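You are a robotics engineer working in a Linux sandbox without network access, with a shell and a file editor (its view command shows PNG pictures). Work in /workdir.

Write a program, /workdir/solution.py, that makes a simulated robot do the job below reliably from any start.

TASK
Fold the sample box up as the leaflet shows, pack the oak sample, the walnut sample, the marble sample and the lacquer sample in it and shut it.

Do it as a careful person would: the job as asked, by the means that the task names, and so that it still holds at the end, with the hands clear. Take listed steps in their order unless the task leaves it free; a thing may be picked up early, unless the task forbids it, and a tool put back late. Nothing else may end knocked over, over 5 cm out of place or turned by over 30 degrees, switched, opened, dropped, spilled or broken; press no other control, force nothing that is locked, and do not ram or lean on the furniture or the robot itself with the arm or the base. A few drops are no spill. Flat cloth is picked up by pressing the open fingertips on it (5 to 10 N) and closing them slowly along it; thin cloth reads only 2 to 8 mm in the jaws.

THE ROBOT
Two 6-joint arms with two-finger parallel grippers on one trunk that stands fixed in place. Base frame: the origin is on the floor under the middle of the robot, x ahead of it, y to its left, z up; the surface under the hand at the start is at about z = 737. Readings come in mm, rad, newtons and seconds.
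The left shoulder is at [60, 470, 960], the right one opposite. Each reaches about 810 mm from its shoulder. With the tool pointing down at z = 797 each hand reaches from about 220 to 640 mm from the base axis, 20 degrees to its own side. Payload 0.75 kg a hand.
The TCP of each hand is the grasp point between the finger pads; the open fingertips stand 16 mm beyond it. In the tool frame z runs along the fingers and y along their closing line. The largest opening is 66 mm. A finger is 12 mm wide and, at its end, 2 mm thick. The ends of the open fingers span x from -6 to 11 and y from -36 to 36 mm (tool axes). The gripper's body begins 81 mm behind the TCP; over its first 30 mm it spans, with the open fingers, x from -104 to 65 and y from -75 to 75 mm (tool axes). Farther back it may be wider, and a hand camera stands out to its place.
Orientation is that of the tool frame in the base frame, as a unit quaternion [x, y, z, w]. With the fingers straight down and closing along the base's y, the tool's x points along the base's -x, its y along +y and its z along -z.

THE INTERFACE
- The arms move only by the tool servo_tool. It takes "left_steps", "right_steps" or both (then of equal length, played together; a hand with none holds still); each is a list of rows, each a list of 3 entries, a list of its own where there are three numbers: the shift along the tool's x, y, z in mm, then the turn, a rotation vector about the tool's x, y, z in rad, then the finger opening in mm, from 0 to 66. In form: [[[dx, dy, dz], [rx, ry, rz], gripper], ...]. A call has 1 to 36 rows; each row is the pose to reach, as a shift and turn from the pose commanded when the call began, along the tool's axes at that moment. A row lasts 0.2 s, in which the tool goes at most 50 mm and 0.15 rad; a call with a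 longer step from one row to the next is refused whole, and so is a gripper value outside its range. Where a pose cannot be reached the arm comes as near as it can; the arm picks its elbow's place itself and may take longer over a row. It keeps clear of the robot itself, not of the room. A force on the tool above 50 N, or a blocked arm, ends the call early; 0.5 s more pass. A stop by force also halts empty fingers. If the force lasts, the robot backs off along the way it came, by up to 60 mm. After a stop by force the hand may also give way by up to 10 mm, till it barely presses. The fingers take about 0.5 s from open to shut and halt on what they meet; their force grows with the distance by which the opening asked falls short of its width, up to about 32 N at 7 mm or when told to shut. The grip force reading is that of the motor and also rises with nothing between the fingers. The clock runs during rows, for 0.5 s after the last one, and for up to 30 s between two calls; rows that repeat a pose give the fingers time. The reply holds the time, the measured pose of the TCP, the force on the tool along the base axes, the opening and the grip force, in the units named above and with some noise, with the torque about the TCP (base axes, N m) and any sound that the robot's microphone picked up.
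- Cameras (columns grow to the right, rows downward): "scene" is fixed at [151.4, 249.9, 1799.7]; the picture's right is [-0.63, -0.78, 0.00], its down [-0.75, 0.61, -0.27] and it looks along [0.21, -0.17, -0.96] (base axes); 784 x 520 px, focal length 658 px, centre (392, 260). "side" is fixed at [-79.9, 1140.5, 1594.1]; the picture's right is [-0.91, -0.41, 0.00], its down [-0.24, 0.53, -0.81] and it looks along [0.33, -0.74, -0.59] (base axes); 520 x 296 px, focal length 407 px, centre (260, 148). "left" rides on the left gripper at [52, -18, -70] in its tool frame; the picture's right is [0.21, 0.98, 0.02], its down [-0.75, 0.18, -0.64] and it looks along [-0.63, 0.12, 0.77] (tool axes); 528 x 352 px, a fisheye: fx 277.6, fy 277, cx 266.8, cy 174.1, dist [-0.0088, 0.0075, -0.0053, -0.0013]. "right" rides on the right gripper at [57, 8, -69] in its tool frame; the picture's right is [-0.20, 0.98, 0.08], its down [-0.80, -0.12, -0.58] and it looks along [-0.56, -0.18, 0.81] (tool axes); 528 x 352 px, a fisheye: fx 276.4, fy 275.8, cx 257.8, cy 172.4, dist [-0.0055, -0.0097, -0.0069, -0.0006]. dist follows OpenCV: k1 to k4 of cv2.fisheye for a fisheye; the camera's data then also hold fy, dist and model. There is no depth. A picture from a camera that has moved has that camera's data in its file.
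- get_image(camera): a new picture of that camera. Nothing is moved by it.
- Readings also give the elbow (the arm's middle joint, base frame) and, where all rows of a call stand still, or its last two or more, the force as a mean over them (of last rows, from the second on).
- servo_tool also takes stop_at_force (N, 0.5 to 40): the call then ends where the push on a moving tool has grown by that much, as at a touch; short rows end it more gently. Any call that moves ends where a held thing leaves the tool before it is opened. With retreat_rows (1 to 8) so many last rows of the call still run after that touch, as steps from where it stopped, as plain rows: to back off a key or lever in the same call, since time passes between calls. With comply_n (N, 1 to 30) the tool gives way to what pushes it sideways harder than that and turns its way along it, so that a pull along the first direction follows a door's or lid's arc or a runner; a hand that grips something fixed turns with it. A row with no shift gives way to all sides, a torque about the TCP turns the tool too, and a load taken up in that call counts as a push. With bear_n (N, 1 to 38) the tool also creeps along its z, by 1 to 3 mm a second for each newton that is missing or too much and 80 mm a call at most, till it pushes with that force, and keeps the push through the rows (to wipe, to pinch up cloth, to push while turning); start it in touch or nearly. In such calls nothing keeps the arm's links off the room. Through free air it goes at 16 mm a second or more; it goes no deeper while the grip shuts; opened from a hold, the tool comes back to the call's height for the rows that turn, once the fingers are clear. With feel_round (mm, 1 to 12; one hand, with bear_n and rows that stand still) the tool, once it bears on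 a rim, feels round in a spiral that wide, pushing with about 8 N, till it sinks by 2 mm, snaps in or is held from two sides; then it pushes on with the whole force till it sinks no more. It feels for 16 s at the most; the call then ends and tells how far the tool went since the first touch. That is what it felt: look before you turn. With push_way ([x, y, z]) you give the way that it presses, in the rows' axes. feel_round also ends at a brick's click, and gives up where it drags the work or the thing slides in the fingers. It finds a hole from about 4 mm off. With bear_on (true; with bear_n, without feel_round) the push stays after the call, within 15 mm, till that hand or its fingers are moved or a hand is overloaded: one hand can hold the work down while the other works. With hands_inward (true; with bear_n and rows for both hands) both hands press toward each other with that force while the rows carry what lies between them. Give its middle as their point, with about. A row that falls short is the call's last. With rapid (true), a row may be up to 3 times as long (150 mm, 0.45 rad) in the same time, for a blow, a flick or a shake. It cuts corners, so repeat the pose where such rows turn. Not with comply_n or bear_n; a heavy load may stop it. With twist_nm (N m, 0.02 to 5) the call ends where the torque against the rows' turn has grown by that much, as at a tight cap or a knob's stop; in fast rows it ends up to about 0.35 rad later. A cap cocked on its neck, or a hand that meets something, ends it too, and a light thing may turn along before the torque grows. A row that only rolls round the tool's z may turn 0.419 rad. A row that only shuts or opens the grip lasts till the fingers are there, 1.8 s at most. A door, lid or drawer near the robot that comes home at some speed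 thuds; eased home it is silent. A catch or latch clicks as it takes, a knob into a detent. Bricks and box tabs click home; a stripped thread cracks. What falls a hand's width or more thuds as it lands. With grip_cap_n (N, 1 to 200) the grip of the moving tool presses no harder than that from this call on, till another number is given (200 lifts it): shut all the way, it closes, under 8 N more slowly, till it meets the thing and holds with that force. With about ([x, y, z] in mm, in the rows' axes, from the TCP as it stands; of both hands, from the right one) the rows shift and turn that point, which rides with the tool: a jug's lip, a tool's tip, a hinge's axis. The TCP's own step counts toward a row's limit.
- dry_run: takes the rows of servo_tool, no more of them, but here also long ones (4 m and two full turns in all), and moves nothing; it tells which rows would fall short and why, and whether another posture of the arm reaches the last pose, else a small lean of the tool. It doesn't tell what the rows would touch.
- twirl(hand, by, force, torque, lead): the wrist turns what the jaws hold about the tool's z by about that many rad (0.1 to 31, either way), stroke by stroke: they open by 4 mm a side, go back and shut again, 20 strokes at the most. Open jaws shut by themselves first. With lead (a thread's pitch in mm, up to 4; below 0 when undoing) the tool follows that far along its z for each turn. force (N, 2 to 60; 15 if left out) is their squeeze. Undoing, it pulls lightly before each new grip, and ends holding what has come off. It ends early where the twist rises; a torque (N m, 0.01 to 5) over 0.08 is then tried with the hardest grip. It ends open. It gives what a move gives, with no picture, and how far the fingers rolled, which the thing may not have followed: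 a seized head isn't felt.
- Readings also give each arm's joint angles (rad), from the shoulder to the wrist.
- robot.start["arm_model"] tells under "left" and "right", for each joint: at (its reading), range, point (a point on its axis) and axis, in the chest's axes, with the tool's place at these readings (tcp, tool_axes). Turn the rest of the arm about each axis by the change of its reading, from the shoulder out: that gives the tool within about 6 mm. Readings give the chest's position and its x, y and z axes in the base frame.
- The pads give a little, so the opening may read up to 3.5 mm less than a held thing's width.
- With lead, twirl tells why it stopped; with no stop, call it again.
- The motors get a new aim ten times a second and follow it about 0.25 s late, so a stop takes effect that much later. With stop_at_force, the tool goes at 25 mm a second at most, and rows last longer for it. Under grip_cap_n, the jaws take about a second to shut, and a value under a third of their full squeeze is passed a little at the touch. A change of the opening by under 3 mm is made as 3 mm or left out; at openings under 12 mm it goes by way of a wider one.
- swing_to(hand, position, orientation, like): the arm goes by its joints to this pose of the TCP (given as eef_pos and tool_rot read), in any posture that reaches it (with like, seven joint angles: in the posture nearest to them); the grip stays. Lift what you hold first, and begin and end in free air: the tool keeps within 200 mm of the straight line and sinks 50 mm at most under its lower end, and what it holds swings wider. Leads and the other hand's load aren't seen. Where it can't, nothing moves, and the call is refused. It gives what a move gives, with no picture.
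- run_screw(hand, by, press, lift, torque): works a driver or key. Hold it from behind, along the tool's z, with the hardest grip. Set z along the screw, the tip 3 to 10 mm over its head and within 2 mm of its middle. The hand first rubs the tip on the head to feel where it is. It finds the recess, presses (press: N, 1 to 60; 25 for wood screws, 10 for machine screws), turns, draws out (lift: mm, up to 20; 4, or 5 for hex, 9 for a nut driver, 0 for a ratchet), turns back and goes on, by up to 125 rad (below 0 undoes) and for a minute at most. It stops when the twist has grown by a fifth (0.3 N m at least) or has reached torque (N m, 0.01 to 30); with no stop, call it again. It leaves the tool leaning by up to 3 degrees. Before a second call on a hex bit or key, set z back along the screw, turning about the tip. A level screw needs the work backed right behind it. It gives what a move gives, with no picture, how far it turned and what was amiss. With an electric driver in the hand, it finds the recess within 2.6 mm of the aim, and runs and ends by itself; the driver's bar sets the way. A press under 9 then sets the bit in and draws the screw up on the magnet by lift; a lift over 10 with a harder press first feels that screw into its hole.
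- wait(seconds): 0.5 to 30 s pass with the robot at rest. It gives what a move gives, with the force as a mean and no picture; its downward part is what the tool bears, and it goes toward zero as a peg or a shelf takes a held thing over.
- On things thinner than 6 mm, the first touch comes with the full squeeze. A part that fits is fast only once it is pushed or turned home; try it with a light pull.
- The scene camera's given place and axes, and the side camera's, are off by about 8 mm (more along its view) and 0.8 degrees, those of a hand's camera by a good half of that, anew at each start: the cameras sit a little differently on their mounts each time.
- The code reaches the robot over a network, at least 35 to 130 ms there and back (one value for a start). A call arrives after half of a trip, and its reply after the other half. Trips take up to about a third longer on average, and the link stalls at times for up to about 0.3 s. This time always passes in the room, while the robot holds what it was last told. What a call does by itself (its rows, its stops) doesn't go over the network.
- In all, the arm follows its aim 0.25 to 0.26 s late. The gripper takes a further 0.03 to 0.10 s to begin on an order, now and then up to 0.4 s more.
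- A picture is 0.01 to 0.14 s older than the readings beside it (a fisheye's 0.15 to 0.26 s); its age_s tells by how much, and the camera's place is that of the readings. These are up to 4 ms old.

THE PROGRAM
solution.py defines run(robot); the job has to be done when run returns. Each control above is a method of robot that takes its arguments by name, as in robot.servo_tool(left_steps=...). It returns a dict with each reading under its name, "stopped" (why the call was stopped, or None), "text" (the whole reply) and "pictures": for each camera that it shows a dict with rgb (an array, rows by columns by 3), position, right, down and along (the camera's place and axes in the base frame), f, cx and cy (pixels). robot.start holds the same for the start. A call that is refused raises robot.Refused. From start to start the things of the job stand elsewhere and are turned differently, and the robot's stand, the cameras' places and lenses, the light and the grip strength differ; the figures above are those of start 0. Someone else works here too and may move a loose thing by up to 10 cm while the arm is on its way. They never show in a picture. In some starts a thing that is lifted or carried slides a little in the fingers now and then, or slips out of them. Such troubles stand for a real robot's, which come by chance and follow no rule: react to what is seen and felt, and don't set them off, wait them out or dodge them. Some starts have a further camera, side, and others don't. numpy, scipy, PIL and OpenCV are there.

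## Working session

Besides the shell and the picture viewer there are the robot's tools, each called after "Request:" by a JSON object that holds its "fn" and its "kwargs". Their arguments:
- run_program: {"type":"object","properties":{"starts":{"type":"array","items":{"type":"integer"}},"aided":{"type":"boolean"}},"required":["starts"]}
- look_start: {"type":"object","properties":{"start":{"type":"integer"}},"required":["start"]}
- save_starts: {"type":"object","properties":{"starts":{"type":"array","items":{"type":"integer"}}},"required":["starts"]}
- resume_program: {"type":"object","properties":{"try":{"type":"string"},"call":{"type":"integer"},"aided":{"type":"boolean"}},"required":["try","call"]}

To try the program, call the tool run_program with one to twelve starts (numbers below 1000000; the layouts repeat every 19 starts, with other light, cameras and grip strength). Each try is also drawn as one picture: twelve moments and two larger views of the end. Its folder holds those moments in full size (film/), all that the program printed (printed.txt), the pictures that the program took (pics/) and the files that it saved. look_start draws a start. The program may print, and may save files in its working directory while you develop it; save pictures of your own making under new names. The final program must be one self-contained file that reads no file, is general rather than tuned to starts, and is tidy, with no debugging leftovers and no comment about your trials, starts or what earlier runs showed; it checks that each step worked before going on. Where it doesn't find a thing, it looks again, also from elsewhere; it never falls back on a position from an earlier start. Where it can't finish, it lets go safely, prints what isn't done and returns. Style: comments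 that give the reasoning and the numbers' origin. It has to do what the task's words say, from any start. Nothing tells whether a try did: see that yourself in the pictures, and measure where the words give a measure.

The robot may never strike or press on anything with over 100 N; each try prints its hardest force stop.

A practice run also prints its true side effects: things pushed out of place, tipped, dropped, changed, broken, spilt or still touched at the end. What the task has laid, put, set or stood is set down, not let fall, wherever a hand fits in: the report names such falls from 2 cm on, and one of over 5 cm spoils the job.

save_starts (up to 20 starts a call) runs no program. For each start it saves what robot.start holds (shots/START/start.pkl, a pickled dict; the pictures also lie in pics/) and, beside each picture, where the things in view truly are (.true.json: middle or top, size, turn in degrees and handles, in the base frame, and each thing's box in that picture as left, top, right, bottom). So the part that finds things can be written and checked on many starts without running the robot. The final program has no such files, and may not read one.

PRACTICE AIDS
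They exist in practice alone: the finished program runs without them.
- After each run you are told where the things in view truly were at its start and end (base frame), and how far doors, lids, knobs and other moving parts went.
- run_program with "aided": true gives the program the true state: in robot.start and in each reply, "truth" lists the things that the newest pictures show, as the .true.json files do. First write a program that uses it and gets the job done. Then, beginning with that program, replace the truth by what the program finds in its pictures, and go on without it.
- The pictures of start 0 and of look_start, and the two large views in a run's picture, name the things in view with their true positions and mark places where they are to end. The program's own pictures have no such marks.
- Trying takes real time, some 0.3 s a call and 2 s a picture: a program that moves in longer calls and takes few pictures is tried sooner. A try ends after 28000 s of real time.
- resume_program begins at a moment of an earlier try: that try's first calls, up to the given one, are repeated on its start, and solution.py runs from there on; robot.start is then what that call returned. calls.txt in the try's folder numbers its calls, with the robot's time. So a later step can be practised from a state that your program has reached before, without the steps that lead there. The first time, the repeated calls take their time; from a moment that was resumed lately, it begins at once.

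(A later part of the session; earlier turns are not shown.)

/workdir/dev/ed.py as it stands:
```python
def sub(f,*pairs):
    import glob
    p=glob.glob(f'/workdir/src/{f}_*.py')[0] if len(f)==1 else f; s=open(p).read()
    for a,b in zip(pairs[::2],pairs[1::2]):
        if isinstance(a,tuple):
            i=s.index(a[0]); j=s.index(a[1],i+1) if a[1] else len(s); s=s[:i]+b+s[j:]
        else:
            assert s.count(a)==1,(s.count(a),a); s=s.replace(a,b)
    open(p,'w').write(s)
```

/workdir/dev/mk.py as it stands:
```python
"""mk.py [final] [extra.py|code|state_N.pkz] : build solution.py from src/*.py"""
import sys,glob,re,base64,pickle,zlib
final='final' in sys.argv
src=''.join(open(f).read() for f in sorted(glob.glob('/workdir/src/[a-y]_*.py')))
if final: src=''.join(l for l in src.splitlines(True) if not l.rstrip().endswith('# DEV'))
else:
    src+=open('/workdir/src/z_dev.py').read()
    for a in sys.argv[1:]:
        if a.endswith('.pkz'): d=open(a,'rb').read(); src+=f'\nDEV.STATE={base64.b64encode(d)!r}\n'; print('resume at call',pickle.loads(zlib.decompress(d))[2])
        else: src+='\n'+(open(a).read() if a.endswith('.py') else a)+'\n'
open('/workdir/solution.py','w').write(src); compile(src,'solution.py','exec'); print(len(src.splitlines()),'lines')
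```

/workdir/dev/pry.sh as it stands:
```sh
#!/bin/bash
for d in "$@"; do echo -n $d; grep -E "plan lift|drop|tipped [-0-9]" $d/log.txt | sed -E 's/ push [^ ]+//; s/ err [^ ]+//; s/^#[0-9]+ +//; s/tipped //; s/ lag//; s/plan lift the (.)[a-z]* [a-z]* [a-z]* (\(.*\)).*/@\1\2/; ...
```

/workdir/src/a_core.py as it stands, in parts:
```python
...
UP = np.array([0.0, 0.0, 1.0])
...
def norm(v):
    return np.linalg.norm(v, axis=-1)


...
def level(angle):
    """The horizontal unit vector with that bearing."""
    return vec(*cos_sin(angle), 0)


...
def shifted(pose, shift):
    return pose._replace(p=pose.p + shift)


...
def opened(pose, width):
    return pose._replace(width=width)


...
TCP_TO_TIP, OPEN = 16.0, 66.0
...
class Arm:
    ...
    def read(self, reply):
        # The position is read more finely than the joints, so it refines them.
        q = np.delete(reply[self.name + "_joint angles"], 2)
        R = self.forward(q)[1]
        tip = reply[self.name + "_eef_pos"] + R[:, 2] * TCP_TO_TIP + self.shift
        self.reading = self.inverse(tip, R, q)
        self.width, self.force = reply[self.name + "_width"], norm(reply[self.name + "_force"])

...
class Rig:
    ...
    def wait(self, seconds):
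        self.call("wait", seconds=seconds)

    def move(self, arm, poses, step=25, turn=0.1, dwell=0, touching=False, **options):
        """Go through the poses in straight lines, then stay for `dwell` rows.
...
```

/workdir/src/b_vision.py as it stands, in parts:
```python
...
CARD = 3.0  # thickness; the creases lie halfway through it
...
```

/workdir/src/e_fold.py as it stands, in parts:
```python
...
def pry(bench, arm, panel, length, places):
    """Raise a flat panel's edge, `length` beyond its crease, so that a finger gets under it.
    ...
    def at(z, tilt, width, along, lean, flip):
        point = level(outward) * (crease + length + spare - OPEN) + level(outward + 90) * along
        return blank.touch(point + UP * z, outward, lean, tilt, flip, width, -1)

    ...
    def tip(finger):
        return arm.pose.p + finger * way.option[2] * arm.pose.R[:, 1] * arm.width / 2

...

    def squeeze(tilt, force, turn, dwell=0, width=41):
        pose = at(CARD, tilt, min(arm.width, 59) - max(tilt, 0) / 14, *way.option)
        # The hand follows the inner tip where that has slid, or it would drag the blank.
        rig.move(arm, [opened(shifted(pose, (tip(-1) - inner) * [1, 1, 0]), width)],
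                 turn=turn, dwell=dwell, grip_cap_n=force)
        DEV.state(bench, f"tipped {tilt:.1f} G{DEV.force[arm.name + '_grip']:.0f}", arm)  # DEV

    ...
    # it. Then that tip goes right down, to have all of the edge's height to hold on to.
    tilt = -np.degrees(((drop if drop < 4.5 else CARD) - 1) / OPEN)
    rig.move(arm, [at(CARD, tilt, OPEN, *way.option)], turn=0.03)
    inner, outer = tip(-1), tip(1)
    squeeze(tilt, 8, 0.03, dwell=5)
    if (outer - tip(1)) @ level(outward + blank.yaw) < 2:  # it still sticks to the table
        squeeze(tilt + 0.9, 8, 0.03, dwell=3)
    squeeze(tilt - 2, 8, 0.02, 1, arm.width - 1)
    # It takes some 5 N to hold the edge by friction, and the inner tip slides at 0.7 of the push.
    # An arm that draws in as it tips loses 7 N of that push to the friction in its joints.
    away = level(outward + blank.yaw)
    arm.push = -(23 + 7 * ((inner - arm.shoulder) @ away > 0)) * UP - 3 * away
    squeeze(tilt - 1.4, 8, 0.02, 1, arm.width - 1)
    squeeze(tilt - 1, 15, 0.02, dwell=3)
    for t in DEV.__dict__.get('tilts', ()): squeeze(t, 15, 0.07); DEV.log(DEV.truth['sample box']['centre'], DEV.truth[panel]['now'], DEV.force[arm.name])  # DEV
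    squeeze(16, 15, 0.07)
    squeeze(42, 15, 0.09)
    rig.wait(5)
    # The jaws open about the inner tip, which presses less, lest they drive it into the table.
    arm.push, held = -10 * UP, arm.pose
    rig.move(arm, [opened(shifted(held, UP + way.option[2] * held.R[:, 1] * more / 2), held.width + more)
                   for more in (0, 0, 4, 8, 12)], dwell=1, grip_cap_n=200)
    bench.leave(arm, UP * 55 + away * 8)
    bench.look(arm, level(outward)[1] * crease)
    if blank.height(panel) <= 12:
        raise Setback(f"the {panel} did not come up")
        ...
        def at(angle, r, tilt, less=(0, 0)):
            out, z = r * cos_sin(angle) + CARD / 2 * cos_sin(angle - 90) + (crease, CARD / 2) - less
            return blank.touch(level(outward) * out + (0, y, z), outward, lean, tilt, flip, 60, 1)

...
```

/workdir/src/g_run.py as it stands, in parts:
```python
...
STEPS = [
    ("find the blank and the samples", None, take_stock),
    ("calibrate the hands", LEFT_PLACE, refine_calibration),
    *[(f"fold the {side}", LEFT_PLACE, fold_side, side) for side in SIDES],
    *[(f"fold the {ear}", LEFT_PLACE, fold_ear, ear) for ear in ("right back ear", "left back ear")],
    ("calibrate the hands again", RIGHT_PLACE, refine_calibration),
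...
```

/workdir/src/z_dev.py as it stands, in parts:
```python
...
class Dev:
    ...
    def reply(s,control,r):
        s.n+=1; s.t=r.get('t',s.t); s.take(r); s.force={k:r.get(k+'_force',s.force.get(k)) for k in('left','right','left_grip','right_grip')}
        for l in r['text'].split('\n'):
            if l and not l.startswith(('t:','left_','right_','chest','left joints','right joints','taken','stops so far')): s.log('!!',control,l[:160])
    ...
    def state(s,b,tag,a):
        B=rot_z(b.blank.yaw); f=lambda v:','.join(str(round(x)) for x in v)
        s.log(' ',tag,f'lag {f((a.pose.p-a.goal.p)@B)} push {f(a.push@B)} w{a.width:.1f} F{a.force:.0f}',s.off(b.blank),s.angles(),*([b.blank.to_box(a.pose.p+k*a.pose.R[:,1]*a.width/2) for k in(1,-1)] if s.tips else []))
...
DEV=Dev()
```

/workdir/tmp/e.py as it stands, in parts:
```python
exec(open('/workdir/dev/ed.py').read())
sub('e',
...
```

```bash
cd /workdir && cut -c1-190 runs/097_start8/log.txt
```

```text
#228 ===== 3 fold the right side t=0
#230 plan lift the right side left (60, 0, 1) 13 13
#234   drop 3.1 lag -2,1,0 push 0,0,-21 w65.8 F19 err -2,1,-1,-1 LS=78 [144.8  60.8   3.6] [79.  60.6  2.7]
#236   tipped -1.8 G8 lag 0,1,0 push 0,0,-21 w60.7 F19 err -2,1,-1,-1  [139.9  61.    0.7] [79.2 60.9  3. ]
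#237   tipped -3.8 G0 lag 1,1,0 push 0,0,-21 w57.8 F26 err -2,1,-1,-1  [140.   60.9  -0.3] [82.3 60.8  3.2]
#238   tipped -3.2 G0 lag -1,1,0 push -3,0,-30 w56.3 F31 err -2,1,-1,-1  [140.   61.1  -0.5] [83.8 61.1  2.8]
#239   tipped -2.8 G15 lag -1,1,0 push -3,0,-30 w54.6 F17 err -2,1,-1,-1  [139.5  61.1  -0.2] [85.  61.1  2.7]
#240   tipped 1.0 G15 lag -2,1,0 push -3,0,-30 w54.2 F23 err -2,1,-1,-1 RS=4 [139.3  61.3   3.2] [85.1 61.1  3. ]
#240 [413.0, 57.0, 732.0] 4.2 [16.6, -8.9, 13.9]
#241   tipped 5.0 G15 lag -1,1,0 push -3,0,-30 w54.1 F24 err -2,1,-1,-1 RS=9 [139.1  61.1   7.2] [85.1 61.1  3. ]
#241 [413.0, 57.0, 732.0] 9.1 [17.0, -9.4, 13.8]
#242   tipped 9.0 G14 lag -1,1,0 push -3,0,-30 w53.9 F23 err -2,1,-1,-1 RS=14 [138.5  61.3  10.9] [85.2 61.1  2.9]
#242 [413.0, 57.0, 732.0] 13.7 [16.9, -9.0, 13.4]
#243   tipped 13.0 G13 lag -1,1,0 push -3,0,-30 w53.6 F24 err -2,1,-1,-1 RS=18 [137.3  61.5  14.6] [85.  61.3  3.1]
#243 [413.0, 57.0, 732.0] 18.3 [17.5, -9.5, 13.8]
#244   tipped 16.0 G0 lag -5,1,-2 push -3,0,-30 w42.2 F17 err 0,2,-1,-1 RS=5 [127.1  61.8  14.2] [86.4 61.8  3.1]
#245   tipped 42.0 G0 lag -1,1,1 push -3,0,-30 w40.1 F28 err 0,2,-1,-1  [116.8  62.5  30.6] [86.7 62.1  4.1]
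#252   look 0.96 [408.  58.] 10 err -3,2,-1,0 
#252 SETBACK the right side did not come up
```

```bash
cd /workdir && python3 - <<'E'
exec(open('/workdir/dev/ed.py').read())
sub('e', ('    # It takes some 5 N to hold the edge', '    rig.wait(5)'),
'''    # The pad needs some 15 N to hold the edge by friction, and the inner tip slides at 0.7 of
    # the push. An arm that draws in as it tips loses 6 N of that push to its joints' friction.
    away = level(outward + blank.yaw)
    arm.push = -23 * UP - 4 * away - 6 * (UP + away) * ((inner - arm.shoulder) @ away > 0)
    squeeze(tilt - 1.4, 8, 0.02, 1, arm.width - 1)
    squeeze(tilt - 1, 17, 0.02, dwell=3)
    squeeze(16, 17, 0.03)
    squeeze(42, 17, 0.04)
''')
E
python3 dev/mk.py runs/094_start8/state_3.pkz "DEV.patience=1;DEV.last=3;DEV.tips=True;fold_side=lambda b,s:pry(b,b.rig.left,s,48,(0,30,-30,60,-60));STEPS[3]=('x',None,fold_side,'right side')"
```

```text
resume at call 228
2423 lines
```

Request:
{"fn": "resume_program", "kwargs": {"try": "094_start8", "call": 228, "aided": true}}

```text
start 8: the program ran to its end; ended at 507 s after 24 calls; force stops 0; side effects: none; picture: runs/098_start8/film.png
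truly, at the start (base frame, mm): sample box middle [374.0, 224.0, 732.0], turned 8.0 degrees; oak sample middle [386.0, -147.0, 739.0], turned 111.0 degrees; sample box inside top [374.0, 226.0, 733.0], turned 8.0 degrees; walnut sample middle [297.0, -45.0, 739.0], turned -160.0 degrees; marble sample middle [510.0, -135.0, 739.0], turned -128.0 degrees; lacquer sample middle [313.0, -211.0, 739.0], turned 168.0 degrees; sample box left front ear middle [275.0, 97.0, 732.0], turned to -0.0 degrees (shut 90.0, open 0.0); sample box front wall middle [389.0, 114.0, 732.0], turned to -0.0 degrees (shut 90.0, open 0.0); sample box wall top middle [393.0, 87.0, 732.0], turned to -0.0 degrees (shut 90.0, open 0.0); sample box left side middle [259.0, 208.0, 732.0], turned to 0.0 degrees (shut 90.0, open 0.0); sample box inner wall middle [397.0, 61.0, 732.0], turned to 0.0 degrees (shut 90.0, open 0.0); sample box right front ear middle [504.0, 129.0, 732.0], turned to -0.0 degrees (shut 90.0, open 0.0); sample box right side middle [489.0, 240.0, 732.0], turned to 0.0 degrees (shut 90.0, open 0.0); sample box left back ear middle [245.0, 317.0, 732.0], turned to 0.0 degrees (shut 90.0, open 0.0); sample box back wall middle [359.0, 334.0, 732.0], turned to -0.0 degrees (shut 90.0, open 0.0); sample box right back ear middle [473.0, 349.0, 732.0], turned to 0.0 degrees (shut 90.0, open 0.0)
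truly, at the end (base frame, mm): sample box middle [406.0, 54.0, 732.0], turned 11.0 degrees; oak sample middle [515.0, -270.0, 739.0], turned 115.0 degrees; sample box inside top [406.0, 56.0, 733.0], turned 11.0 degrees; walnut sample middle [484.0, -359.0, 739.0], turned -76.0 degrees; marble sample middle [597.0, -318.0, 739.0], turned -74.0 degrees; lacquer sample middle [265.0, -271.0, 739.0], turned 134.0 degrees; sample box lid flap middle [346.0, 366.0, 732.0], turned to -0.0 degrees (shut 90.0, open 0.0); sample box left lid wing middle [261.0, 250.0, 732.0], turned to 0.0 degrees (shut 90.0, open 0.0); sample box lid middle [365.0, 267.0, 732.0], turned to 0.0 degrees (shut 90.0, open 0.0); sample box right lid wing middle [468.0, 290.0, 732.0], turned to 0.0 degrees (shut 90.0, open 0.0); sample box left back ear middle [290.0, 144.0, 755.0], turned to 0.0 degrees (shut 90.0, open 0.0); sample box back wall middle [385.0, 163.0, 732.0], turned to -0.0 degrees (shut 90.0, open 0.0); sample box right back ear middle [498.0, 184.0, 732.0], turned to 0.0 degrees (shut 90.0, open 0.0); sample box left front ear middle [333.0, -74.0, 755.0], turned to 0.2 degrees (shut 90.0, open 0.0); sample box inner wall middle [437.0, -108.0, 732.0], turned to 0.1 degrees (shut 90.0, open 0.0); sample box left side middle [311.0, 36.0, 755.0], turned to 78.3 degrees (shut 90.0, open 0.0)
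truly, parts that move: sample box left front ear turns from 90 (shut) to 0 (open) degrees: -0 at the start, -0 to 0.2 on the way, 0.2 at the end; sample box front wall turns from 90 (shut) to 0 (open) degrees: -0 at the start, -0 to -0 on the way, 0 at the end; sample box wall top turns from 90 (shut) to 0 (open) degrees: -0 at the start, -0.1 to -0 on the way, -0.1 at the end; sample box left side turns from 90 (shut) to 0 (open) degrees: 0 at the start, 0 to 78.5 on the way, 78.3 at the end; sample box inner wall turns from 90 (shut) to 0 (open) degrees: 0 at the start, 0 to 0.1 on the way, 0.1 at the end; sample box right front ear turns from 90 (shut) to 0 (open) degrees: -0 at the start, -0 to -0 on the way, 0 at the end; sample box right side turns from 90 (shut) to 0 (open) degrees: 0 at the start, 0 to 0.5 on the way, 0 at the end; sample box left back ear turns from 90 (shut) to 0 (open) degrees: 0 at the start, 0 to 0 on the way, 0 at the end
Could not x: the right side did not come up.
```

```bash
cd /workdir && cut -c1-190 runs/098_start8/log.txt; grep -v "plan push\|look " runs/094_start5/log.txt | cut -c1-150 | head -60
```

```text
#228 ===== 3 x t=0
#230 plan lift the right side left (60, 0, 1) 13 13
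#237   drop 3.1 lag 0,3,0 push 0,0,-21 w65.6 F20 err -2,1,-1,-1 LS=78 [146.5  62.6   3.6] [80.9 62.5  2.9]
#239   tipped -1.9 G9 lag 0,2,0 push 0,0,-21 w58.8 F15 err -2,1,-1,-1  [139.6  62.3   0.8] [80.8 62.3  3.1]
#240   tipped -3.9 G0 lag 2,2,0 push 0,0,-21 w55.8 F25 err -2,1,-1,-1  [139.8  62.2  -0.3] [84.1 62.1  3.1]
#241   tipped -3.3 G3 lag 0,3,0 push -10,0,-29 w55.8 F26 err -2,2,-1,-1  [139.4  62.3  -0.2] [83.7 62.1  3.2]
#242   tipped -2.9 G16 lag 0,3,0 push -10,0,-29 w52.0 F29 err 0,2,-1,-1  [137.1  62.9   0.3] [85.1 62.7  3.1]
#243   tipped 16.0 G0 lag -6,3,-2 push -10,0,-29 w39.6 F21 err 4,2,-1,-2  [122.   63.5  13. ] [83.7 63.3  3.1]
#244   tipped 42.0 G0 lag 1,3,2 push -10,0,-29 w37.9 F29 err 5,2,-1,-2  [111.6  63.8  29.4] [83.3 63.4  4.2]
#251   look 0.88 [403.  55.] 10 err -3,1,-1,-1 
#251 SETBACK the right side did not come up
#0 ===== 0 find the blank and the samples t=0
#35 survey 1191 1196 err 0,3,-1,0
#37 plan touch the card left (-40, 0, 1) 48 48
#42   touch lag 0,0,3 push 0,0,-10 w0.0 F22 err 0,3,-1,0 
#44 survey err 0,2,0,0 [np.float64(-0.0)]
#45 ===== 1 calibrate the hands t=91
#45 goal [406.   62.  744.9] 4
#47   sample walnut [546. -99.] moved 0 0.96 err [-1.  1.] 1
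#47 plan carry the walnut sample right (24, 0, 1, 0) 43 43
#50   sample walnut [ 541.5 -100.5] moved 5 0.97 err [-5.5 -0.5] 1
#52   down lag 0,0,-1 push 0,0,0 w66.0 F4 err 0,2,0,0 
#53   gripped lag 0,-1,-2 push 0,0,0 w43.4 F11 err 0,2,0,0 
#57   put lag 0,-1,1 push 0,0,0 w43.4 F5 err 0,2,0,0 
#59   sample walnut [ 550. -230.] moved 0 0.96 err [-7. -2.] 1
#61   sample lacquer [441.  -22.5] moved 2 0.96 err [-1.   0.5] 0
#61 plan carry the lacquer sample right (24, 0, 1, 0) 35 35
#65   sample lacquer [438.  -22.5] moved 3 0.96 err [-4.   0.5] 0
#67   down lag -1,-1,-1 push 0,0,0 w65.5 F4 err 0,2,0,0 
#68   gripped lag -1,-1,-1 push 0,0,0 w43.4 F4 err 0,2,0,0 
#72   put lag -1,-1,1 push 0,0,0 w43.4 F5 err 0,2,0,0 
#74   sample lacquer [ 610. -160.] moved 0 0.96 err [-3.  0.] 0
#77   sample oak [577.5   4.5] moved 2 0.95 err [-1.5  1.5] 0
#78 plan carry the oak sample right (36, -10, 1, 0) 7 7
#84   sample oak [579.   3.] moved 2 0.96 err [0. 0.] 0
#89   down lag 0,0,1 push 0,0,0 w65.5 F13 err 0,2,0,0 
#90   gripped lag 1,-1,1 push 0,0,0 w44.4 F20 err 0,2,0,0 
#94   put lag 0,1,1 push 0,0,0 w44.4 F10 err 0,2,0,0 
#96   sample oak [ 480. -100.] moved 0 0.95 err [ 0. -1.] 0
#98   sample oak [478.5 -97. ] moved 3 0.97 err [-1.5  2. ] 1
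#98 plan carry the oak sample right (0, 0, 1, 0) 37 37
#102   sample oak [480. -97.] moved 2 0.97 err [0. 2.] 1
#107   down lag -1,0,-2 push 0,0,0 w66.0 F6 err 0,2,0,0 
#108   gripped lag -1,0,-2 push 0,0,0 w43.4 F9 err 0,2,0,0 
#112   put lag 1,0,0 push 0,0,0 w43.4 F5 err 0,2,0,0 
#114   sample oak [ 480. -100.] moved 0 0.97 err [0. 1.] 0
#116   sample oak [ 480. -100.] moved 0 0.97 err [0. 1.] 1
#116 plan carry the oak sample right (0, 0, 1, 0) 38 38
#119   sample oak [ 477.  -101.5] moved 3 0.97 err [-3.  -0.5] 1
#124   down lag -1,2,-1 push 0,0,0 w65.5 F5 err 0,2,0,0 
#125   gripped lag -2,2,-1 push 0,0,0 w43.6 F16 err 0,2,0,0 
#129   put lag 0,-1,2 push 0,0,0 w43.6 F5 err 0,2,0,0 
#131   sample oak [ 480. -100.] moved 0 0.97 err [-4.  0.] 0
#133   sample oak [483.  -98.5] moved 3 0.97 err [-1.   1.5] 1
#133 SETBACK no hand can carry the oak sample
#138 goal [406.  62. 745.] 4
#141   sample oak [483.  -98.5] moved 0 0.98 err [-1.   1.5] 1
#141 plan carry the oak sample right (0, 0, 1, 0) 35 35
#147   sample oak [ 480.  -101.5] moved 4 0.97 err [-4.  -1.5] 1
#151   down lag 0,0,0 push 0,0,0 w65.6 F4 err 0,2,0,0 
#152   gripped lag 0,0,0 push 0,0,0 w43.6 F5 err 0,2,0,0 
#156   put lag -1,-1,0 push 0,0,0 w43.6 F6 err 0,2,0,0 
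#158   sample oak [ 480. -100.] moved 0 0.98 err [-4.  0.] 1
#160   sample oak [483.  -98.5] moved 3 0.97 err [-1.   1.5] -2
#160 plan carry the oak sample right (0, 0, 1, 0) 35 35
#166   sample oak [ 483. -100.] moved 2 0.97 err [-1.  0.] -2
#171   down lag -2,2,0 push 0,0,0 w65.6 F6 err 0,2,0,0 
#172   gripped lag -2,2,-1 push 0,0,0 w43.6 F12 err 0,2,0,0 
#176   put lag 0,1,1 push 0,0,0 w43.6 F5 err 0,2,0,0 
#178   sample oak [ 480. -100.] moved 0 0.97 err [0. 0.] -2
#180   sample oak [478.5 -98.5] moved 2 0.97 err [-1.5  1.5] -1
```

```bash
cd /workdir && python3 - <<'E'
exec(open('/workdir/dev/ed.py').read())
sub('e', ('    def squeeze(tilt', '    rig.wait(5)'),
'''    def squeeze(tilt, width, turn=0.03, dwell=0, force=200):
        pose = at(CARD, tilt, min(arm.width, 59) - max(tilt, 0) / 14, *way.option)
        # The hand follows the inner tip where that has slid, or it would drag the blank.
        rig.move(arm, [opened(shifted(pose, (tip(-1) - inner) * [1, 1, 0]), width)],
                 turn=turn, dwell=dwell, grip_cap_n=force)
        DEV.state(bench, f"tipped {tilt:.1f} G{DEV.force[arm.name + '_grip']:.0f}", arm)  # DEV

    # The jaws shut lightly with the outer tip just off the table, which may end short of
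    # it. Then that tip goes right down, to have all of the edge's height to hold on to.
    tilt = -np.degrees(((drop if drop < 4.5 else CARD) - 1) / OPEN)
    rig.move(arm, [at(CARD, tilt, OPEN, *way.option)], turn=0.03)
    inner, outer, away = tip(-1), tip(1), level(outward + blank.yaw)
    squeeze(tilt, 41, dwell=5, force=8)
    if (outer - tip(1)) @ away < 2:  # it still sticks to the table
        squeeze(tilt + 0.9, 41, dwell=3, force=8)
    width = arm.width - 1
    squeeze(tilt - 2, width, dwell=1, force=8)
    # The pad needs some 12 N to hold the edge by friction, and the inner tip slides at 0.7 of
    # the push. An arm that draws in as it tips loses 5 N of that push to its joints' friction.
    arm.push = -(23 + 5 * ((inner - arm.shoulder) @ away > 0)) * UP - 4 * away
    squeeze(tilt - 1.4, width, dwell=1)
    width = arm.width - 5  # at 4.6 N a millimetre; this is steadier than a capped grip
    squeeze(tilt - 1, width, dwell=2)
    squeeze(18, width, turn=0.05)
    squeeze(42, width - 3.1, turn=0.07)
''')
E
python3 dev/mk.py runs/094_start8/state_3.pkz "DEV.patience=1;DEV.last=3;DEV.tips=True;fold_side=lambda b,s:pry(b,b.rig.left,s,48,(0,30,-30,60,-60));STEPS[3]=('x',None,fold_side,'right side')"
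```

```text
resume at call 228
2424 lines
```

Request:
{"fn": "resume_program", "kwargs": {"try": "094_start8", "call": 228, "aided": true}}

```text
start 8: the program ran to its end; ended at 503 s after 21 calls; force stops 0; side effects: none; picture: runs/099_start8/film.png
truly, at the start (base frame, mm): sample box middle [374.0, 224.0, 732.0], turned 8.0 degrees; oak sample middle [386.0, -147.0, 739.0], turned 111.0 degrees; sample box inside top [374.0, 226.0, 733.0], turned 8.0 degrees; walnut sample middle [297.0, -45.0, 739.0], turned -160.0 degrees; marble sample middle [510.0, -135.0, 739.0], turned -128.0 degrees; lacquer sample middle [313.0, -211.0, 739.0], turned 168.0 degrees; sample box left front ear middle [275.0, 97.0, 732.0], turned to -0.0 degrees (shut 90.0, open 0.0); sample box front wall middle [389.0, 114.0, 732.0], turned to -0.0 degrees (shut 90.0, open 0.0); sample box wall top middle [393.0, 87.0, 732.0], turned to -0.0 degrees (shut 90.0, open 0.0); sample box left side middle [259.0, 208.0, 732.0], turned to 0.0 degrees (shut 90.0, open 0.0); sample box inner wall middle [397.0, 61.0, 732.0], turned to 0.0 degrees (shut 90.0, open 0.0); sample box right front ear middle [504.0, 129.0, 732.0], turned to -0.0 degrees (shut 90.0, open 0.0); sample box right side middle [489.0, 240.0, 732.0], turned to 0.0 degrees (shut 90.0, open 0.0); sample box left back ear middle [245.0, 317.0, 732.0], turned to 0.0 degrees (shut 90.0, open 0.0); sample box back wall middle [359.0, 334.0, 732.0], turned to -0.0 degrees (shut 90.0, open 0.0); sample box right back ear middle [473.0, 349.0, 732.0], turned to 0.0 degrees (shut 90.0, open 0.0)
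truly, at the end (base frame, mm): sample box middle [413.0, 56.0, 732.0], turned 10.0 degrees; oak sample middle [515.0, -270.0, 739.0], turned 115.0 degrees; sample box inside top [412.0, 58.0, 733.0], turned 10.0 degrees; walnut sample middle [484.0, -359.0, 739.0], turned -76.0 degrees; marble sample middle [597.0, -318.0, 739.0], turned -74.0 degrees; lacquer sample middle [265.0, -271.0, 739.0], turned 134.0 degrees; sample box lid flap middle [358.0, 369.0, 732.0], turned to -0.0 degrees (shut 90.0, open 0.0); sample box left lid wing middle [271.0, 254.0, 732.0], turned to 0.0 degrees (shut 90.0, open 0.0); sample box lid middle [375.0, 269.0, 732.0], turned to 0.0 degrees (shut 90.0, open 0.0); sample box left back ear middle [299.0, 148.0, 755.0], turned to 0.0 degrees (shut 90.0, open 0.0); sample box right lid wing middle [479.0, 291.0, 732.0], turned to 0.0 degrees (shut 90.0, open 0.0); sample box back wall middle [393.0, 165.0, 732.0], turned to 0.0 degrees (shut 90.0, open 0.0); sample box right back ear middle [507.0, 185.0, 732.0], turned to 0.0 degrees (shut 90.0, open 0.0); sample box left front ear middle [337.0, -71.0, 755.0], turned to 0.2 degrees (shut 90.0, open 0.0); sample box inner wall middle [441.0, -106.0, 732.0], turned to 0.1 degrees (shut 90.0, open 0.0); sample box left side middle [318.0, 40.0, 755.0], turned to 78.5 degrees (shut 90.0, open 0.0)
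truly, parts that move: sample box left front ear turns from 90 (shut) to 0 (open) degrees: -0 at the start, -0 to 0.2 on the way, 0.2 at the end; sample box front wall turns from 90 (shut) to 0 (open) degrees: -0 at the start, -0 to -0 on the way, 0 at the end; sample box wall top turns from 90 (shut) to 0 (open) degrees: -0 at the start, -0 to -0 on the way, -0 at the end; sample box left side turns from 90 (shut) to 0 (open) degrees: 0 at the start, 0 to 78.5 on the way, 78.5 at the end; sample box inner wall turns from 90 (shut) to 0 (open) degrees: 0 at the start, 0 to 0.1 on the way, 0.1 at the end; sample box right front ear turns from 90 (shut) to 0 (open) degrees: -0 at the start, -0 to -0 on the way, 0 at the end; sample box right side turns from 90 (shut) to 0 (open) degrees: 0 at the start, 0 to 0.8 on the way, 0 at the end; sample box left back ear turns from 90 (shut) to 0 (open) degrees: 0 at the start, 0 to 0 on the way, 0 at the end
Could not x: the right side did not come up.
```

```bash
cd /workdir && cut -c1-190 runs/099_start8/log.txt
```

```text
#228 ===== 3 x t=0
#230 plan lift the right side left (60, 0, 1) 13 13
#234   drop 3.3 lag -2,2,0 push 0,0,-21 w66.0 F20 err -2,1,-1,-1 LS=78 [144.6  61.7   3.5] [78.6 61.3  2.9]
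#236   tipped -2.0 G7 lag -1,1,0 push 0,0,-21 w61.0 F19 err -2,1,-1,-1  [139.6  61.2   0.6] [78.6 61.4  2.9]
#237   tipped -4.0 G0 lag 1,1,0 push 0,0,-21 w58.5 F25 err -2,1,-1,-1  [139.9  61.3  -0.3] [81.5 61.3  3.2]
#238   tipped -3.4 G0 lag -2,1,0 push -4,0,-28 w59.8 F26 err -2,2,-1,-1  [139.9  61.3  -0.5] [80.3 60.9  3.2]
#239   tipped -3.0 G1 lag 0,2,0 push -4,0,-28 w55.4 F20 err -2,2,-1,-1  [139.4  61.4   0. ] [84.1 61.   2.9]
#240   tipped 18.0 G0 lag -2,2,0 push -4,0,-28 w53.4 F22 err -2,2,-1,-1  [135.   61.9  18.8] [84.  61.2  3.1]
#241   tipped 42.0 G0 lag -1,2,0 push -4,0,-28 w49.5 F28 err -2,2,-1,-1  [121.8  61.6  36.6] [84.5 61.3  4. ]
#248   look 0.96 [410.  57.] 9 err -3,2,-1,-1 
#248 SETBACK the right side did not come up
```

```bash
cd /workdir && python3 - <<'E'
exec(open('/workdir/dev/ed.py').read())
sub('e', ('    squeeze(tilt - 1.4, width, dwell=1)', '    squeeze(18, width'),
'''    for less in (1, 0.7, 0.3):
        squeeze(tilt - less, width, dwell=1)
        width = arm.width - 4.5  # at 4.6 N a millimetre; this is steadier than a capped grip
        squeeze(tilt - less, width, dwell=2)
        if arm.grip > 12:
            break
''')
sub('a', '''        self.width, self.force = reply[self.name + "_width"], norm(reply[self.name + "_force"])''',
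'''        self.width, self.grip = reply[self.name + "_width"], reply[self.name + "_grip_force"]
        self.force = norm(reply[self.name + "_force"])''')
E
python3 dev/mk.py runs/094_start8/state_3.pkz "DEV.patience=1;DEV.last=3;DEV.tips=True;fold_side=lambda b,s:pry(b,b.rig.left,s,48,(0,30,-30,60,-60));STEPS[3]=('x',None,fold_side,'right side')"
```

```text
resume at call 228
2428 lines
```

Request:
{"fn": "resume_program", "kwargs": {"try": "094_start8", "call": 228, "aided": true}}

```text
start 8: the program ran to its end; ended at 516 s after 28 calls; force stops 0; side effects: none; picture: runs/100_start8/film.png
truly, at the start (base frame, mm): sample box middle [374.0, 224.0, 732.0], turned 8.0 degrees; oak sample middle [386.0, -147.0, 739.0], turned 111.0 degrees; sample box inside top [374.0, 226.0, 733.0], turned 8.0 degrees; walnut sample middle [297.0, -45.0, 739.0], turned -160.0 degrees; marble sample middle [510.0, -135.0, 739.0], turned -128.0 degrees; lacquer sample middle [313.0, -211.0, 739.0], turned 168.0 degrees; sample box left front ear middle [275.0, 97.0, 732.0], turned to -0.0 degrees (shut 90.0, open 0.0); sample box front wall middle [389.0, 114.0, 732.0], turned to -0.0 degrees (shut 90.0, open 0.0); sample box wall top middle [393.0, 87.0, 732.0], turned to -0.0 degrees (shut 90.0, open 0.0); sample box left side middle [259.0, 208.0, 732.0], turned to 0.0 degrees (shut 90.0, open 0.0); sample box inner wall middle [397.0, 61.0, 732.0], turned to 0.0 degrees (shut 90.0, open 0.0); sample box right front ear middle [504.0, 129.0, 732.0], turned to -0.0 degrees (shut 90.0, open 0.0); sample box right side middle [489.0, 240.0, 732.0], turned to 0.0 degrees (shut 90.0, open 0.0); sample box left back ear middle [245.0, 317.0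, 732.0], turned to 0.0 degrees (shut 90.0, open 0.0); sample box back wall middle [359.0, 334.0, 732.0], turned to -0.0 degrees (shut 90.0, open 0.0); sample box right back ear middle [473.0, 349.0, 732.0], turned to 0.0 degrees (shut 90.0, open 0.0)
truly, at the end (base frame, mm): sample box middle [407.0, 56.0, 732.0], turned 10.0 degrees; oak sample middle [515.0, -270.0, 739.0], turned 115.0 degrees; sample box inside top [407.0, 57.0, 733.0], turned 10.0 degrees; walnut sample middle [484.0, -359.0, 739.0], turned -76.0 degrees; marble sample middle [597.0, -318.0, 739.0], turned -74.0 degrees; lacquer sample middle [265.0, -271.0, 739.0], turned 134.0 degrees; sample box lid flap middle [349.0, 368.0, 732.0], turned to -0.0 degrees (shut 90.0, open 0.0); sample box left lid wing middle [263.0, 252.0, 732.0], turned to 0.0 degrees (shut 90.0, open 0.0); sample box lid middle [367.0, 268.0, 732.0], turned to -0.0 degrees (shut 90.0, open 0.0); sample box right lid wing middle [471.0, 291.0, 732.0], turned to 0.0 degrees (shut 90.0, open 0.0); sample box left back ear middle [292.0, 147.0, 755.0], turned to 0.0 degrees (shut 90.0, open 0.0); sample box back wall middle [387.0, 165.0, 732.0], turned to 0.0 degrees (shut 90.0, open 0.0); sample box right back ear middle [500.0, 185.0, 734.0], turned to 0.0 degrees (shut 90.0, open 0.0); sample box left front ear middle [333.0, -72.0, 755.0], turned to 0.2 degrees (shut 90.0, open 0.0); sample box inner wall middle [437.0, -107.0, 732.0], turned to 0.1 degrees (shut 90.0, open 0.0); sample box left side middle [312.0, 38.0, 755.0], turned to 78.3 degrees (shut 90.0, open 0.0)
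truly, parts that move: sample box left front ear turns from 90 (shut) to 0 (open) degrees: -0 at the start, -0 to 0.2 on the way, 0.2 at the end; sample box front wall turns from 90 (shut) to 0 (open) degrees: -0 at the start, -0 to -0 on the way, 0 at the end; sample box wall top turns from 90 (shut) to 0 (open) degrees: -0 at the start, -0 to -0 on the way, -0 at the end; sample box left side turns from 90 (shut) to 0 (open) degrees: 0 at the start, 0 to 78.5 on the way, 78.3 at the end; sample box inner wall turns from 90 (shut) to 0 (open) degrees: 0 at the start, 0 to 0.1 on the way, 0.1 at the end; sample box right front ear turns from 90 (shut) to 0 (open) degrees: -0 at the start, -0 to -0 on the way, 0 at the end; sample box right side turns from 90 (shut) to 0 (open) degrees: 0 at the start, 0 to 24.8 on the way, 5.9 at the end; sample box left back ear turns from 90 (shut) to 0 (open) degrees: 0 at the start, 0 to 0 on the way, 0 at the end
Could not x: the right side did not come up.
```

```bash
cd /workdir && cut -c1-190 runs/100_start8/log.txt
```

```text
#228 ===== 3 x t=0
#230 plan lift the right side left (60, 0, 1) 13 13
#237   drop 3.2 lag 0,2,0 push 0,0,-21 w65.6 F19 err -2,1,-1,-1 LS=78 [146.5  62.5   3.8] [80.9 62.5  2.9]
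#239   tipped -1.9 G9 lag 0,2,0 push 0,0,-21 w58.8 F16 err -2,1,-1,-1  [139.6  62.3   0.9] [80.9 62.3  3. ]
#240   tipped -3.9 G0 lag 2,2,0 push 0,0,-21 w55.8 F25 err -2,1,-1,-1  [139.8  62.1  -0.3] [84.1 62.1  3.1]
#241   tipped -2.9 G0 lag -1,2,0 push -4,0,-28 w58.8 F22 err -2,1,-1,-1  [140.   62.2  -0.3] [81.3 62.2  2.9]
#242   tipped -2.9 G10 lag 1,2,0 push -4,0,-28 w57.5 F24 err -2,2,-1,-1  [139.4  62.3  -0.1] [82.  62.3  2.9]
#243   tipped -2.6 G10 lag 0,2,0 push -4,0,-28 w57.5 F24 err -2,2,-1,-1  [139.4  62.4   0. ] [81.9 62.4  3. ]
#244   tipped -2.6 G10 lag 0,2,0 push -4,0,-28 w57.5 F22 err -2,2,-1,-1  [139.   62.4  -0.1] [81.6 62.3  2.9]
#245   tipped -2.2 G10 lag 0,3,0 push -4,0,-28 w57.3 F23 err -2,2,-1,-1  [138.8  62.6   0.1] [81.5 62.4  2.7]
#246   tipped -2.2 G10 lag 0,2,0 push -4,0,-28 w57.3 F24 err -1,2,-1,-1  [138.7  62.6   0.1] [81.4 62.4  2.7]
#247   tipped 18.0 G5 lag 0,3,0 push -4,0,-28 w55.9 F24 err -1,2,-1,-1 RS=25 [134.3  63.2  20. ] [80.9 62.9  3.3]
#248   tipped 42.0 G0 lag 0,3,-1 push -4,0,-28 w47.3 F24 err 4,1,-1,-1 RS=6 [118.1  64.1  35.3] [82.7 63.8  3.9]
#255   look 0.84 [404.  55.] 10 err -3,0,-1,0 RS=6(est 10)
#255 SETBACK the right side did not come up
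```

```bash
cd /workdir && python3 - <<'E'
exec(open('/workdir/dev/ed.py').read())
sub('e', ('    for less in (1, 0.7, 0.3):', '    rig.wait(5)'),
'''    squeeze(tilt - 1, width, dwell=1, force=8)
    squeeze(tilt - 0.8, 41, dwell=4, force=9)
    squeeze(18, 41, turn=0.05, force=9)
    squeeze(42, 41, turn=0.07, force=9)
''')
E
cat > tmp/pr.py <<'E'
DEV.patience=1;DEV.last=3;DEV.tips=True
def fold_side(b,s): pry(b,b.rig.left,s,48,(0,30,-30,60,-60))
STEPS[3]=('x',None,fold_side,'right side')
E
python3 dev/mk.py runs/094_start8/state_3.pkz tmp/pr.py; for d in runs/0[6-9]*; do dev/pry.sh $d 2>/dev/null | grep -E "^[lri]\(" | awk -v d=$d '{ok=($0 ~ /\|42 G0/)?"FAIL":"ok"; split($0,a,"|"); print a[1], ok}'; done | sed -E 's/\(-?[0-9]+, /(/' | sort | uniq -c
```

```text
resume at call 228
2427 lines
     15 i(0, -1) ok
      5 i(0, 1) ok
      5 l(0, -1) FAIL
     27 l(0, -1) ok
     10 r(0, 1) FAIL
      6 r(0, 1) ok
      1 r(10, 1) FAIL
     10 r(10, 1) ok
      2 r(20, -1) ok
      2 r(20, 1) FAIL
      1 r(20, 1) ok
```

Request:
{"fn": "resume_program", "kwargs": {"try": "094_start8", "call": 228, "aided": true}}

```text
start 8: the program ran to its end; ended at 504 s after 22 calls; force stops 0; side effects: none; picture: runs/101_start8/film.png
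truly, at the start (base frame, mm): sample box middle [374.0, 224.0, 732.0], turned 8.0 degrees; oak sample middle [386.0, -147.0, 739.0], turned 111.0 degrees; sample box inside top [374.0, 226.0, 733.0], turned 8.0 degrees; walnut sample middle [297.0, -45.0, 739.0], turned -160.0 degrees; marble sample middle [510.0, -135.0, 739.0], turned -128.0 degrees; lacquer sample middle [313.0, -211.0, 739.0], turned 168.0 degrees; sample box left front ear middle [275.0, 97.0, 732.0], turned to -0.0 degrees (shut 90.0, open 0.0); sample box front wall middle [389.0, 114.0, 732.0], turned to -0.0 degrees (shut 90.0, open 0.0); sample box wall top middle [393.0, 87.0, 732.0], turned to -0.0 degrees (shut 90.0, open 0.0); sample box left side middle [259.0, 208.0, 732.0], turned to 0.0 degrees (shut 90.0, open 0.0); sample box inner wall middle [397.0, 61.0, 732.0], turned to 0.0 degrees (shut 90.0, open 0.0); sample box right front ear middle [504.0, 129.0, 732.0], turned to -0.0 degrees (shut 90.0, open 0.0); sample box right side middle [489.0, 240.0, 732.0], turned to 0.0 degrees (shut 90.0, open 0.0); sample box left back ear middle [245.0, 317.0, 732.0], turned to 0.0 degrees (shut 90.0, open 0.0); sample box back wall middle [359.0, 334.0, 732.0], turned to -0.0 degrees (shut 90.0, open 0.0); sample box right back ear middle [473.0, 349.0, 732.0], turned to 0.0 degrees (shut 90.0, open 0.0)
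truly, at the end (base frame, mm): sample box middle [411.0, 57.0, 732.0], turned 10.0 degrees; oak sample middle [515.0, -270.0, 739.0], turned 115.0 degrees; sample box inside top [411.0, 58.0, 733.0], turned 10.0 degrees; walnut sample middle [484.0, -359.0, 739.0], turned -76.0 degrees; marble sample middle [597.0, -318.0, 739.0], turned -74.0 degrees; lacquer sample middle [265.0, -271.0, 739.0], turned 134.0 degrees; sample box lid flap middle [355.0, 369.0, 732.0], turned to -0.0 degrees (shut 90.0, open 0.0); sample box left lid wing middle [268.0, 254.0, 732.0], turned to 0.0 degrees (shut 90.0, open 0.0); sample box lid middle [373.0, 269.0, 732.0], turned to 0.0 degrees (shut 90.0, open 0.0); sample box left back ear middle [297.0, 148.0, 755.0], turned to 0.0 degrees (shut 90.0, open 0.0); sample box right lid wing middle [476.0, 291.0, 732.0], turned to 0.0 degrees (shut 90.0, open 0.0); sample box back wall middle [391.0, 166.0, 732.0], turned to 0.0 degrees (shut 90.0, open 0.0); sample box right back ear middle [502.0, 185.0, 743.0], turned to 0.0 degrees (shut 90.0, open 0.0); sample box left front ear middle [336.0, -71.0, 755.0], turned to 0.2 degrees (shut 90.0, open 0.0); sample box inner wall middle [440.0, -106.0, 732.0], turned to 0.1 degrees (shut 90.0, open 0.0); sample box left side middle [316.0, 39.0, 755.0], turned to 78.4 degrees (shut 90.0, open 0.0)
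truly, parts that move: sample box left front ear turns from 90 (shut) to 0 (open) degrees: -0 at the start, -0 to 0.2 on the way, 0.2 at the end; sample box front wall turns from 90 (shut) to 0 (open) degrees: -0 at the start, -0 to -0 on the way, 0 at the end; sample box wall top turns from 90 (shut) to 0 (open) degrees: -0 at the start, -0 to -0 on the way, -0 at the end; sample box left side turns from 90 (shut) to 0 (open) degrees: 0 at the start, 0 to 78.5 on the way, 78.4 at the end; sample box inner wall turns from 90 (shut) to 0 (open) degrees: 0 at the start, 0 to 0.1 on the way, 0.1 at the end; sample box right front ear turns from 90 (shut) to 0 (open) degrees: -0 at the start, -0 to -0 on the way, 0 at the end; sample box right side turns from 90 (shut) to 0 (open) degrees: 0 at the start, 0 to 55.6 on the way, 29.4 at the end; sample box left back ear turns from 90 (shut) to 0 (open) degrees: 0 at the start, 0 to 0 on the way, 0 at the end
```

```bash
cd /workdir && cut -c1-190 runs/101_start8/log.txt
```

```text
#228 ===== 3 x t=0
#230 plan lift the right side left (60, 0, 1) 13 13
#235   drop 3.4 lag -2,1,0 push 0,0,-21 w66.0 F19 err -2,1,-1,-1 LS=78 [144.6  61.1   3.9] [78.7 60.8  2.8]
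#237   tipped -2.1 G9 lag -1,1,0 push 0,0,-21 w60.9 F21 err -2,1,-1,-1  [139.7  61.    0.7] [78.8 60.7  3.1]
#238   tipped -4.1 G0 lag 0,1,1 push 0,0,-21 w60.4 F27 err -2,1,-1,-1  [139.9  61.1  -0.3] [79.6 61.   3.8]
#239   tipped -3.1 G0 lag -1,1,0 push -4,0,-28 w61.4 F19 err -2,1,-1,-1  [139.8  61.1  -0.5] [78.5 60.9  2.7]
#240   tipped -2.9 G7 lag -1,1,0 push -4,0,-28 w60.5 F24 err -2,2,-1,-1  [139.1  61.2  -0.2] [78.7 60.9  2.8]
#241   tipped 18.0 G7 lag -1,1,0 push -4,0,-28 w58.8 F25 err -1,1,-1,-1 RS=26 [134.8  61.7  21. ] [78.7 61.3  3.4]
#242   tipped 42.0 G6 lag -1,1,0 push -4,0,-28 w54.2 F26 err -1,1,-1,-1 RS=56 [119.9  62.   39.8] [79.2 61.6  4. ]
#249   look 0.98 [409.  58.] 10 err -2,1,-1,0 RS=29
#249 ===== 4 fold the right back ear t=497
```

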